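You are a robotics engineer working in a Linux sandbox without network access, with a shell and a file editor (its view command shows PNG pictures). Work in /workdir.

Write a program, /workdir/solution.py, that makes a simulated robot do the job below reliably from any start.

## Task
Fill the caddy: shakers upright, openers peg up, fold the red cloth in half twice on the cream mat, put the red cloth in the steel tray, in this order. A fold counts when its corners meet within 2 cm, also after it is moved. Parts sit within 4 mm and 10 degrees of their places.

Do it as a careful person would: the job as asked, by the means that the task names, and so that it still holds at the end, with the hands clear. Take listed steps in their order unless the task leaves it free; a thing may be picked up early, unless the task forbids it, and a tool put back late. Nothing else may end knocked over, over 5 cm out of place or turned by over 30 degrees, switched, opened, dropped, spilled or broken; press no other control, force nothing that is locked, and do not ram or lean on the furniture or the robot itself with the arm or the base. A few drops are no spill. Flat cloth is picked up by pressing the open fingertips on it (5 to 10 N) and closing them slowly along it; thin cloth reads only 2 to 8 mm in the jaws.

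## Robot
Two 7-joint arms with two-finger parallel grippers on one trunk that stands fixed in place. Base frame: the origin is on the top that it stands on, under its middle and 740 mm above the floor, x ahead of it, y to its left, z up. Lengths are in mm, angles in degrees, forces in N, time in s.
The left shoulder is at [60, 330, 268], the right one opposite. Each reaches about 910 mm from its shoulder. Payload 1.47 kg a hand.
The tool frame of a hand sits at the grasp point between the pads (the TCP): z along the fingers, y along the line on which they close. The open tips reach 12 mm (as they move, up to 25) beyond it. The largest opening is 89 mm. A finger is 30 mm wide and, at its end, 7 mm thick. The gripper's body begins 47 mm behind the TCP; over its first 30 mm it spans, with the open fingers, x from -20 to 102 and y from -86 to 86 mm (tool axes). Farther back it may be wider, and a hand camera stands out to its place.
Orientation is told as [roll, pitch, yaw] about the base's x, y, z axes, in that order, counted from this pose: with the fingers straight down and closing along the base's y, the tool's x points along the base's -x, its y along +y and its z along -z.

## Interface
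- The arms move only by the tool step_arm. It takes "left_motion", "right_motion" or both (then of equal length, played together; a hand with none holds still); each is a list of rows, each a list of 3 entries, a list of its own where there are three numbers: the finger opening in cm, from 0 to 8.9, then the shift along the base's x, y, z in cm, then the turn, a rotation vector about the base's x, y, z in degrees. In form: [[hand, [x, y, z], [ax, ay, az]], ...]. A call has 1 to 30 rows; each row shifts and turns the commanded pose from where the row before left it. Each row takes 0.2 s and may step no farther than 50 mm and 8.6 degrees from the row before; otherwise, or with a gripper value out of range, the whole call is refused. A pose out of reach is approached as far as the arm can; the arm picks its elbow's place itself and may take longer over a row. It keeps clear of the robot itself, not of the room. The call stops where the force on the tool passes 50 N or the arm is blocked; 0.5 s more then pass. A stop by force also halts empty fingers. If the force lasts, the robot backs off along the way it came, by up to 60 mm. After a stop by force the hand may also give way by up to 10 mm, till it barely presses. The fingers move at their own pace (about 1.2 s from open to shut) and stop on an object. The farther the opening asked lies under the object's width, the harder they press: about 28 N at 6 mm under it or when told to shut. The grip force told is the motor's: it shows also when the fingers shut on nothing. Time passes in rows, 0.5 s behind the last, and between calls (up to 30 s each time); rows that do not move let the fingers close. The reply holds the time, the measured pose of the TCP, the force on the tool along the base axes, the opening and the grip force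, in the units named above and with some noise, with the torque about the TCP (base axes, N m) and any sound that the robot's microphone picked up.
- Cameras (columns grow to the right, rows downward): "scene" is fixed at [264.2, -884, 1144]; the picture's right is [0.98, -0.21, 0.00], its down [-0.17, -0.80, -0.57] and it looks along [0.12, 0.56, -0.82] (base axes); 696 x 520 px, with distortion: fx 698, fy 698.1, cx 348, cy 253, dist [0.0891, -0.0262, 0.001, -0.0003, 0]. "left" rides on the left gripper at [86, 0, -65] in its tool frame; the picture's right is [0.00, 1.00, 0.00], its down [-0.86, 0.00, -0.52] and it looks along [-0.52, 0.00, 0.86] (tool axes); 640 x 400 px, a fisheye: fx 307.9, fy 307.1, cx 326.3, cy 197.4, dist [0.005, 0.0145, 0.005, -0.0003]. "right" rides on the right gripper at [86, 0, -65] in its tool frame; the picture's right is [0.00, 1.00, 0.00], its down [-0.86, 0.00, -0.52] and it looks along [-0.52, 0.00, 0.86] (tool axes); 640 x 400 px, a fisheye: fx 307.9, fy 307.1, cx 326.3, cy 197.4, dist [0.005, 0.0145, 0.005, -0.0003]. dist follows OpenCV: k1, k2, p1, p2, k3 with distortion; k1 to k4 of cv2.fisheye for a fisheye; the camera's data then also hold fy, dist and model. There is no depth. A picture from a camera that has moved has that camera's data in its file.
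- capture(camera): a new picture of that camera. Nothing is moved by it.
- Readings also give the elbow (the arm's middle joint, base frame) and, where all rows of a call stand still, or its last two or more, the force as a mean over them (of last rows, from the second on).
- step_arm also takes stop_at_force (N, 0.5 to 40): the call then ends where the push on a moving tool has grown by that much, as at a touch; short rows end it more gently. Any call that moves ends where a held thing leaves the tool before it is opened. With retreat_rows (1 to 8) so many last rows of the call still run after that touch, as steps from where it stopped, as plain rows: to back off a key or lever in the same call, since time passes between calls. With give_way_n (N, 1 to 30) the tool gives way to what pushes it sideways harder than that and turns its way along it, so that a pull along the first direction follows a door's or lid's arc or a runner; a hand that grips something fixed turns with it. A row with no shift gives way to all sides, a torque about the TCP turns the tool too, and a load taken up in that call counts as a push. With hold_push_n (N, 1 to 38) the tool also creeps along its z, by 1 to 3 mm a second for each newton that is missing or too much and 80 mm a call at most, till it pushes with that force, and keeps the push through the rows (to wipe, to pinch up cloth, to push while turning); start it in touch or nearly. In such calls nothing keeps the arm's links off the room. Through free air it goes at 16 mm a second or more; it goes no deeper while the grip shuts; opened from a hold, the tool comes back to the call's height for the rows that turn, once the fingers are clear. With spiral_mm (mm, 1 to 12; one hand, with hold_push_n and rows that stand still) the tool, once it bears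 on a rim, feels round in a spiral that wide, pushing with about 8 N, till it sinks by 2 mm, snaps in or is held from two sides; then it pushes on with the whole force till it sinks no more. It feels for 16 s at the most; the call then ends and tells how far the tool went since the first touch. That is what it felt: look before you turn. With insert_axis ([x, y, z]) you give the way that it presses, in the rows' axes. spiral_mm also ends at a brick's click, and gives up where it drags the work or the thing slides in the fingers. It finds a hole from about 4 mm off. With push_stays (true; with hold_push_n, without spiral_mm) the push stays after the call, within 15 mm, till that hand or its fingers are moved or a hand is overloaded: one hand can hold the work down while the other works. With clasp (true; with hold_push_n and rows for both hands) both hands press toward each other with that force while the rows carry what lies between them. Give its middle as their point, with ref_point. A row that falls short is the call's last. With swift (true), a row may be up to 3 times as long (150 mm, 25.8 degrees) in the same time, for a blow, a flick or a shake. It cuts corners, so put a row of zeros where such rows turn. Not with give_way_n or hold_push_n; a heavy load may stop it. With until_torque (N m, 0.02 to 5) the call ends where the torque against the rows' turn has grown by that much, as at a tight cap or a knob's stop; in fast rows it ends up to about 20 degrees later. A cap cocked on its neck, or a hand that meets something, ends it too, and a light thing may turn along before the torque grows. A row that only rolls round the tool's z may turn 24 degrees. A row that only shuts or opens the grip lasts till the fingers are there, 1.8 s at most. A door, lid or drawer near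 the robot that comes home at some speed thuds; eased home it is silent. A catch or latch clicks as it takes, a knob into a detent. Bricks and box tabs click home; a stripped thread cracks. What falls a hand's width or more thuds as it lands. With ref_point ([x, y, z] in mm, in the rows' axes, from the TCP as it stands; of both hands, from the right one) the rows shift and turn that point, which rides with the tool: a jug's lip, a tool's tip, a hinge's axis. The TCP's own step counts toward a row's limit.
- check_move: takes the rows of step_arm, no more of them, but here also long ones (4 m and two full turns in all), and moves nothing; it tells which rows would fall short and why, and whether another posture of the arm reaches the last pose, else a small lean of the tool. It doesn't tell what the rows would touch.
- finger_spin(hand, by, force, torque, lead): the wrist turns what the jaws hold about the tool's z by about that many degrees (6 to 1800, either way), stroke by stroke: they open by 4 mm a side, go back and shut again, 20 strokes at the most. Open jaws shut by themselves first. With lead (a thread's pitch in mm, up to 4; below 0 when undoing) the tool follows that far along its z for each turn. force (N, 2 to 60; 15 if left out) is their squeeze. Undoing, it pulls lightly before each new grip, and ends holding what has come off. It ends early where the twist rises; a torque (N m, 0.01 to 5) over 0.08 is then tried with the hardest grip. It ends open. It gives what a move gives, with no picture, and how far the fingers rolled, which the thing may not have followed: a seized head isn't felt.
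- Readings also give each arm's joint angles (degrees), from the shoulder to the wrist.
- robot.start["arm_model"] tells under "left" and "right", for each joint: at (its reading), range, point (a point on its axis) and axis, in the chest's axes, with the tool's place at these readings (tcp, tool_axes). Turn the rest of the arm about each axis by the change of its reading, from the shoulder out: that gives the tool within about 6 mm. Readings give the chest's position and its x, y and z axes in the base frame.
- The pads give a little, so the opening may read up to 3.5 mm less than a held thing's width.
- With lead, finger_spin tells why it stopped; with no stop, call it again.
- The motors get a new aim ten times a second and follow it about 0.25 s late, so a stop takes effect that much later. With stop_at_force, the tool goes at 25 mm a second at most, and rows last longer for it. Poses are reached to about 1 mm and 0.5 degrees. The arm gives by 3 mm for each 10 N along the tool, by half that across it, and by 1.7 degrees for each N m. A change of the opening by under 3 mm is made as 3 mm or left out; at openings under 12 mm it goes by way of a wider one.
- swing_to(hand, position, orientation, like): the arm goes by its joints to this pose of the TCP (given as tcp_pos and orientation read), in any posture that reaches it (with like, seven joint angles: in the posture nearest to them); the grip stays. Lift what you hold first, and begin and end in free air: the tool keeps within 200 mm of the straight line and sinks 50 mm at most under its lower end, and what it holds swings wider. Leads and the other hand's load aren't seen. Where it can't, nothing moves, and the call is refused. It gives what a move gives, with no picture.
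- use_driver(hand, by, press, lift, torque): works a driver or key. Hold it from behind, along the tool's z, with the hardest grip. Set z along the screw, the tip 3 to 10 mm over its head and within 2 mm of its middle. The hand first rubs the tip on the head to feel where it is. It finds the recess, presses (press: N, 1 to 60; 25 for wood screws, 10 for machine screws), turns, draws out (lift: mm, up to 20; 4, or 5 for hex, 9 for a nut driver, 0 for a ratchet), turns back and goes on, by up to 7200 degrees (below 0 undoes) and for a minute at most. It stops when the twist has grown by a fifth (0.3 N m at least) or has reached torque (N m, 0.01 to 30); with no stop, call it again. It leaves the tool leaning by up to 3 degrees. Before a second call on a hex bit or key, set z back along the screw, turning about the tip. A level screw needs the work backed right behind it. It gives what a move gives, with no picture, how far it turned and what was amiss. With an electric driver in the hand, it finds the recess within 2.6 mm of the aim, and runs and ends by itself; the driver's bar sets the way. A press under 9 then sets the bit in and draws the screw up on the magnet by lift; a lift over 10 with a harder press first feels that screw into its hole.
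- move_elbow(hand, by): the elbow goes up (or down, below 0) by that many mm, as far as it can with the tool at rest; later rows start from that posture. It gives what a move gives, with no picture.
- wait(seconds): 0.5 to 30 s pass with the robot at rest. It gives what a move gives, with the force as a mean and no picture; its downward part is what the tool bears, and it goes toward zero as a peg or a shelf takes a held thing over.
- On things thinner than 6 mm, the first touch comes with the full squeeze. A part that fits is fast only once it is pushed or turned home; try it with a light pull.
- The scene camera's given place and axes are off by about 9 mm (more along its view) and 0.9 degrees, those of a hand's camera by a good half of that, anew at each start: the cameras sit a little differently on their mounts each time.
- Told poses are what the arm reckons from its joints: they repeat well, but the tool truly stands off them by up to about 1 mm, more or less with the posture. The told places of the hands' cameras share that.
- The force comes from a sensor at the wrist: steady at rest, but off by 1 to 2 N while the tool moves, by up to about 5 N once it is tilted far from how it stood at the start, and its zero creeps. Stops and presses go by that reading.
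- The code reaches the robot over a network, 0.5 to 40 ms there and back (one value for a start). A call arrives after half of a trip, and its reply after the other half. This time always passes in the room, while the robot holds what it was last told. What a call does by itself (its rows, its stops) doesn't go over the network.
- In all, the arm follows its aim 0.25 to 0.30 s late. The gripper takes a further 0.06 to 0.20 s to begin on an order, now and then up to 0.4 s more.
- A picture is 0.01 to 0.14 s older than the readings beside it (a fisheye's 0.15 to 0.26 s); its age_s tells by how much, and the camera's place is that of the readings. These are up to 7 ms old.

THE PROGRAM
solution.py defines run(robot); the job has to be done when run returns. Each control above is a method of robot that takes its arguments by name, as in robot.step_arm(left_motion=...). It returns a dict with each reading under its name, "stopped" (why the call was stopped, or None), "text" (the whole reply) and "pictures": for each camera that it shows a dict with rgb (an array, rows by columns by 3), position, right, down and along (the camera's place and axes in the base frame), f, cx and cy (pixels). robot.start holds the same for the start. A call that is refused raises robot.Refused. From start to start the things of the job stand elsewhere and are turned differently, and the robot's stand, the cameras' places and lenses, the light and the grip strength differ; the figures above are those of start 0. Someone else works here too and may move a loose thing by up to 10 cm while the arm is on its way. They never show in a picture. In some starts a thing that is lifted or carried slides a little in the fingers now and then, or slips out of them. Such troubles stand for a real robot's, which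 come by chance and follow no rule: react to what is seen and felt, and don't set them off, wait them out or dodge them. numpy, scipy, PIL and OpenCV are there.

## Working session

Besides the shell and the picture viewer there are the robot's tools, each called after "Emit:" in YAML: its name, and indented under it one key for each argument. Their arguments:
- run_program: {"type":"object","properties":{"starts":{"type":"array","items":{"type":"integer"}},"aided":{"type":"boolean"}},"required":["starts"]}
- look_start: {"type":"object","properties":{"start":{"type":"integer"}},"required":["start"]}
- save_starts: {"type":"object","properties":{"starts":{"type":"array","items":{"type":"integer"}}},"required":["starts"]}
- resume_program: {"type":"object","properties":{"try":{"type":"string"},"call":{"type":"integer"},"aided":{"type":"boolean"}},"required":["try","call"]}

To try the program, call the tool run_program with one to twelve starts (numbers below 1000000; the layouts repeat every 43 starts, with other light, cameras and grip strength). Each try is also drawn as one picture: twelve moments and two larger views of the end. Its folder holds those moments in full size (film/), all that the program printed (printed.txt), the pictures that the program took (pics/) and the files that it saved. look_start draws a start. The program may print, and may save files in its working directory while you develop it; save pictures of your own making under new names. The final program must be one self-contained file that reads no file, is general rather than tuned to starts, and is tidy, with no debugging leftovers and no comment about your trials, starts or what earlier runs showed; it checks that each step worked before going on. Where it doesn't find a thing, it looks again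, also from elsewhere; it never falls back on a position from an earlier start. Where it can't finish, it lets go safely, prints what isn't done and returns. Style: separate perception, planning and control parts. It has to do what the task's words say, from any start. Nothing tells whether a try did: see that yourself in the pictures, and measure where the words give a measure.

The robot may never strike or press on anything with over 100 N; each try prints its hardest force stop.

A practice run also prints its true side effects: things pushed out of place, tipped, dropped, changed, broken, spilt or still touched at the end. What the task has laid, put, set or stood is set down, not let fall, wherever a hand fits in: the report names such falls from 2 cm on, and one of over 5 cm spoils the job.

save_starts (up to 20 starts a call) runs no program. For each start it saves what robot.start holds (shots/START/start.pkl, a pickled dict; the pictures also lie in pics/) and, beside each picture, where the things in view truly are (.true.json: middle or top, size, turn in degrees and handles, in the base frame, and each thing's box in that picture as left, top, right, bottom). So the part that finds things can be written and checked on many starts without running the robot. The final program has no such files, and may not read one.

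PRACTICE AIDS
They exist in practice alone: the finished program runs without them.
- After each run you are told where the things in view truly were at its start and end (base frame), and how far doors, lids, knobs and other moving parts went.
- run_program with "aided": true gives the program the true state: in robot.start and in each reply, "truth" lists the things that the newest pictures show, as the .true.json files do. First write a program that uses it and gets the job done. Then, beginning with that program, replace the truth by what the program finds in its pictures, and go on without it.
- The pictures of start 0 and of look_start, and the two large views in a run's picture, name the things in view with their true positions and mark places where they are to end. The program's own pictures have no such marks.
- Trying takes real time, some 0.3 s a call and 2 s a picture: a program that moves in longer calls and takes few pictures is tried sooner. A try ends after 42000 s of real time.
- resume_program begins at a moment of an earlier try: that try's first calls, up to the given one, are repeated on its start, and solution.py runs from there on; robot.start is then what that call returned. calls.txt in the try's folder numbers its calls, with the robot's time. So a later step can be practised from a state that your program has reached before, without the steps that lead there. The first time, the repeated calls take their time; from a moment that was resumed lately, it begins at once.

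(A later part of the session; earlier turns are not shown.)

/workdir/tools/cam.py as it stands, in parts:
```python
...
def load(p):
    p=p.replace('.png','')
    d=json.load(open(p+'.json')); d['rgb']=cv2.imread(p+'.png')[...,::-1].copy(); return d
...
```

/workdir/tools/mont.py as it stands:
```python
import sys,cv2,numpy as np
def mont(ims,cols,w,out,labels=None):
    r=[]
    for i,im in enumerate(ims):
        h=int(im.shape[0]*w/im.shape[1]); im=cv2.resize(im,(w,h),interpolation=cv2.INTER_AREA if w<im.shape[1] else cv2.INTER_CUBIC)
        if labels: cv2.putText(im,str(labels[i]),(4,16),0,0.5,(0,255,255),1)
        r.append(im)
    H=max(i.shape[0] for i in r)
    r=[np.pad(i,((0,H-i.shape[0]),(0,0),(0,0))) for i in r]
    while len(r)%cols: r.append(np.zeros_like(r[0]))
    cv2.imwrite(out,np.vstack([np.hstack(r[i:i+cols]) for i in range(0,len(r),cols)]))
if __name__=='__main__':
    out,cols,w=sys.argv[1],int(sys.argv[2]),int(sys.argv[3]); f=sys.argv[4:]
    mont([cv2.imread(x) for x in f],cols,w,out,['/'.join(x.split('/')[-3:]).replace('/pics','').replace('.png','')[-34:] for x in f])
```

View /workdir/view/grip1.png

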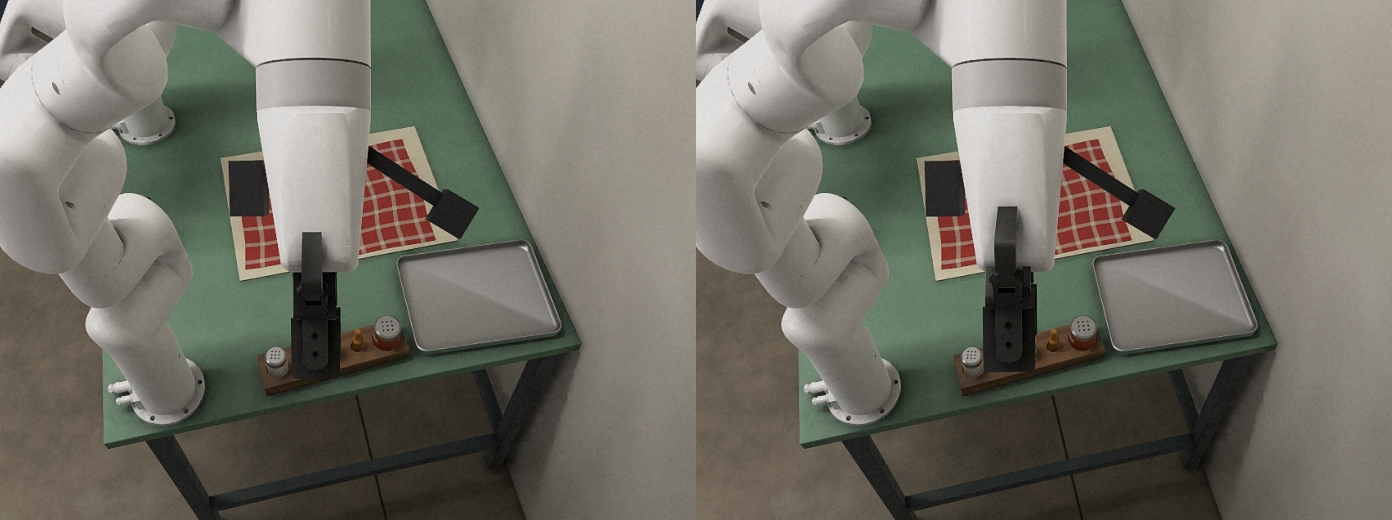

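View /workdir/view/m2.png

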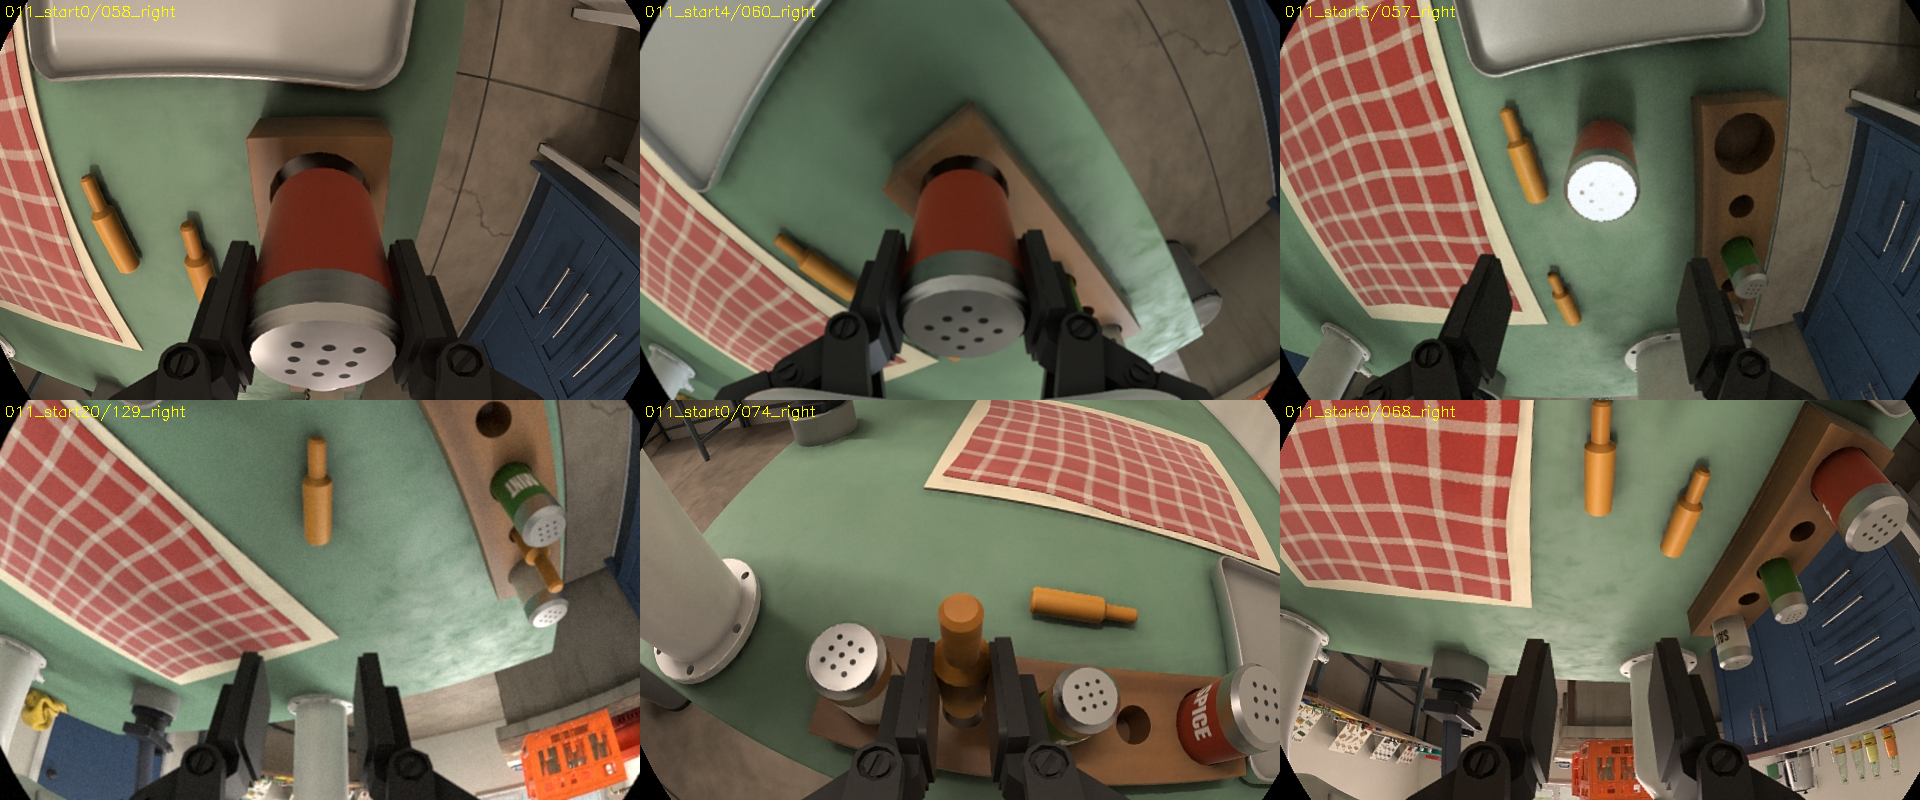

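```bash
cd /workdir; cat > tools/tr.py <<'E'
import sys,pickle,numpy as np
run=sys.argv[1]; a,b=int(sys.argv[2]),int(sys.argv[3]); names=sys.argv[4:]
for n,name,kw,r in pickle.load(open(run+'/log.pkl','rb')):
    if a<=n<=b:
        if name=='capture': print(n,r['right_tcp_pos'],r['right_orientation'],[(t['name'][:9],t.get('centre'),t.get('yaw'),t.get('tilt')) for t in r.get('truth') or [] if any(x in t['name'] for x in names)])
        elif 'stop_at_force' in kw or 'hold_push_n' in kw: print('   ',n,r['right_tcp_pos'],r['right_wrist_force'],r['right_moment'])
E
python3 tools/tr.py runs/011_start20 60 125 caddy opener; python3 tools/tr.py runs/011_start0 20 80 caddy opener | grep -v '^  '; sed 's/ NOTE.*//; s/ j\[[^]]*\]//' runs/011_start20/out.txt | sed -n '/^#100 /,$p' | cut -c1-150
```

```text
    61 [407.7, -348.9, 64.1] [0.2, 0.0, 0.4] [0.01, 0.03, -0.01]
#100 [204.4] step_arm6  r p[500.7, -236.3, 64.8] o[0.1, 0.2, -167.8] F[0.0, 0.0, 0.2] w17.9 g18.5 (7s)
#101 [207.0] step_arm9 {'stop_at_force': 4.0} r p[500.9, -235.6, 26.8] o[-0.3, -0.2, -167.8] F[0.1, 0.0, 0.5] w17.9 g18.1 (8s) STOP stopped in row 9 (
#102 [207.8] step_arm1  r p[500.8, -235.8, 27.7] o[-0.3, -0.2, -167.8] F[0.1, 0.2, 0.0] w17.9 g17.7 (3s)
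#103 [208.9] step_arm1  r p[500.8, -235.8, 27.7] o[-0.3, -0.2, -167.8] F[0.1, 0.2, 0.1] w29.3 g0.0 (4s)
#104 [210.8] step_arm7  r p[500.2, -235.3, 165.1] o[-0.3, -0.2, -167.8] F[0.0, -0.2, -0.2] w29.3 g0.1 (7s)
#105 [213.2] step_arm6  r p[509.5, -233.7, 165.0] o[0.0, -20.0, -167.9] F[0.2, 0.1, 0.1] w33.8 g0.0 (7s)
#106 capture right
  seen opener [ 460.  -244.5   10. ] (array([ 460. , -243.4,   10. ]), np.float64(-1.1))
#107 [214.7] step_arm4  r p[509.4, -233.9, 55.0] o[0.0, -20.1, -169.1] F[0.3, 0.3, 0.4] w33.8 g0.2 (5s)
#108 [216.4] step_arm6 {'stop_at_force': 9.0} r p[509.0, -233.8, 30.5] o[0.0, -20.0, -169.1] F[0.2, 0.3, 0.5] w33.8 g0.1 (6s)
#109 [217.8] step_arm1  r p[508.9, -234.1, 30.5] o[0.2, -19.8, -169.3] F[-0.1, 0.3, 0.3] w18.2 g18.3 (5s)
#110 [223.7] step_arm27  r p[599.8, -332.8, 94.0] o[0.6, 70.2, -62.3] F[-0.3, 0.0, -0.3] w17.9 g18.2 (27s)
#111 capture right
  caddy [ 560.7 -346.9   32. ] 47.1 share 0.0 shift [0. 0. 0.]
#112 [224.8] step_arm2  r p[599.7, -333.1, 86.5] o[-0.7, 69.9, -63.5] F[-0.1, 0.0, -0.3] w17.9 g18.5 (5s)
#113 [226.2] step_arm13 {'stop_at_force': 4.0} r p[599.7, -332.7, 83.4] o[-0.7, 69.9, -63.4] F[-0.4, -0.2, 0.0] w17.9 g18.8 (6s) STOP stopped in row 4
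! rim 3 [-0.2  0.1 27.6]
#114 [244.7] step_arm2 {'hold_push_n': 9.0, 'spiral_mm': 5.0, 'insert_axis': [0.0, 0.0, -1.0]} r p[602.0, -339.3, 58.5] o[2.1, 70.4, -61.1] F[1.2, 2.1
  inserted 3 [ 2.1 -6.5  2.7]
#115 [245.4] step_arm1  r p[601.5, -339.5, 58.6] o[1.7, 70.2, -61.6] F[1.3, 1.5, 6.3] w17.9 g18.7 (3s)
#116 [246.8] step_arm1  r p[601.6, -339.5, 58.5] o[1.6, 70.3, -61.6] F[-0.2, -0.1, 0.0] w29.3 g0.0 (4s)
#117 [248.7] step_arm6  r p[610.8, -361.3, 161.2] o[0.7, 70.0, -62.4] F[-0.2, -0.2, 0.2] w29.3 g0.0 (4s)
#118 [253.5] step_arm20  r p[495.9, -347.1, 206.3] o[0.1, 16.2, -179.9] F[0.0, 0.0, 0.0] w29.3 g0.0 (9s)
#119 [255.0] swing_to {'hand': 'right', 'position': [495.9, -347.1, 206.3], 'orientation': [0.1, 16.2, -179.9], 'like': [-2.45, -15.09, 0.0, 141.81, 1
#120 capture right
Done caddy 255.0Traceback (most recent call last):
  File "/workdir/tools/tr.py", line 5, in <module>
    if name=='capture': print(n,r['right_tcp_pos'],r['right_orientation'],[(t['name'][:9],t.get('centre'),t.get('yaw'),t.get('tilt')) for t in r.get('truth') or [] if any(x in t['name'] for x in names)])
                                ~^^^^^^^^^^^^^^^^^
KeyError: 'right_tcp_pos'
Traceback (most recent call last):
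  File "/workdir/tools/tr.py", line 5, in <module>
    if name=='capture': print(n,r['right_tcp_pos'],r['right_orientation'],[(t['name'][:9],t.get('centre'),t.get('yaw'),t.get('tilt')) for t in r.get('truth') or [] if any(x in t['name'] for x in names)])
                                ~^^^^^^^^^^^^^^^^^
KeyError: 'right_tcp_pos'
```

```bash
cd /workdir; sed -i "s/print(n,r\['right_tcp_pos'\],r\['right_orientation'\],/print(n,/" tools/tr.py; python3 tools/tr.py runs/011_start20 75 125 caddy opener; python3 tools/tr.py runs/011_start0 50 80 caddy opener | grep -v '^  '; python3 tools/tr.py runs/011_start4 48 51 caddy spice;  p(){ ls runs/011_start$1/pics/*_right.png | tail -$2 | head -1; }; python3 tools/mont.py view/m2.png 2 640 $(p 20 2) $(p 20 5)
```

```text
76 [('stall cad', [559.0, -347.0, 16.0], 47.0, 0), ('peg opene', [500.0, -265.0, 9.0], -78.0, 90), ('peg opene', [465.0, -201.0, 9.0], -41.0, 90)]
    78 [626.4, -276.0, 68.4] [0.1, -0.1, 0.5] [0.02, 0.06, -0.01]
84 [('stall cad', [559.0, -347.0, 16.0], 47.0, 0), ('peg opene', [500.0, -265.0, 9.0], -78.0, 90), ('peg opene', [465.0, -201.0, 9.0], -41.0, 90)]
    86 [473.5, -192.8, 30.3] [0.1, 0.0, 0.3] [0.02, 0.0, -0.01]
89 [('stall cad', [559.0, -347.0, 16.0], 47.0, 0), ('peg opene', [500.0, -265.0, 9.0], -78.0, 90), ('peg opene', [526.0, -384.0, 83.0], 60.0, 0)]
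    91 [539.0, -400.0, 59.0] [-0.5, -0.1, 0.8] [0.02, -0.01, -0.05]
96 [('stall cad', [559.0, -347.0, 16.0], 47.0, 0), ('peg opene', [500.0, -265.0, 9.0], -78.0, 90), ('peg opene', [526.0, -383.0, 47.0], 60.0, 0)]
    98 [501.9, -265.1, 26.8] [0.0, 0.1, 0.0] [-0.01, 0.0, -0.01]
    101 [500.9, -235.6, 26.8] [0.1, 0.0, 0.5] [0.0, 0.03, -0.02]
106 [('stall cad', [559.0, -347.0, 16.0], 47.0, 0), ('peg opene', [499.0, -236.0, 9.0], -78.0, 90), ('peg opene', [526.0, -383.0, 47.0], 60.0, 0)]
    108 [509.0, -233.8, 30.5] [0.2, 0.3, 0.5] [-0.04, 0.01, 0.0]
111 [('stall cad', [559.0, -347.0, 16.0], 47.0, 0), ('peg opene', [590.0, -314.0, 82.0], 49.0, 0), ('peg opene', [526.0, -383.0, 47.0], 60.0, 0)]
    113 [599.7, -332.7, 83.4] [-0.4, -0.2, 0.0] [-0.02, -0.04, -0.08]
    114 [602.0, -339.3, 58.5] [1.2, 2.1, 8.4] [0.19, 0.09, -0.08]
120 [('stall cad', [562.0, -350.0, 16.0], 47.0, 0), ('peg opene', [592.0, -320.0, 47.0], 50.0, 0), ('peg opene', [529.0, -385.0, 47.0], 60.0, 0)]
54 [('stall cad', [352.0, -336.0, 16.0], 4.0, 0), ('peg opene', [370.0, -247.0, 9.0], -87.0, 90), ('peg opene', [403.0, -177.0, 9.0], -82.0, 90)]
59 [('stall cad', [352.0, -336.0, 16.0], 4.0, 0), ('peg opene', [370.0, -247.0, 9.0], -87.0, 90), ('peg opene', [301.0, -339.0, 87.0], 36.0, 0)]
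67 [('stall cad', [352.0, -336.0, 16.0], 4.0, 0), ('peg opene', [370.0, -247.0, 9.0], -87.0, 90), ('peg opene', [304.0, -341.0, 47.0], 37.0, 0)]
72 [('stall cad', [352.0, -336.0, 16.0], 4.0, 0), ('peg opene', [397.0, -333.0, 86.0], 37.0, 1), ('peg opene', [304.0, -341.0, 47.0], 37.0, 0)]
79 [('stall cad', [352.0, -336.0, 16.0], 4.0, 0), ('peg opene', [397.0, -333.0, 47.0], 37.0, 0), ('peg opene', [304.0, -341.0, 47.0], 37.0, 0)]
48 [('stall cad', [479.0, -384.0, 16.0], 43.0, 0), ('spice sha', [551.0, -317.0, 81.0], -138.0, 1)]
    50 [558.9, -312.1, 95.0] [-0.6, 0.2, 0.6] [-0.03, -0.08, 0.0]
    51 [560.9, -317.4, 93.9] [0.3, 2.4, 6.7] [0.22, -0.19, -0.01]
```

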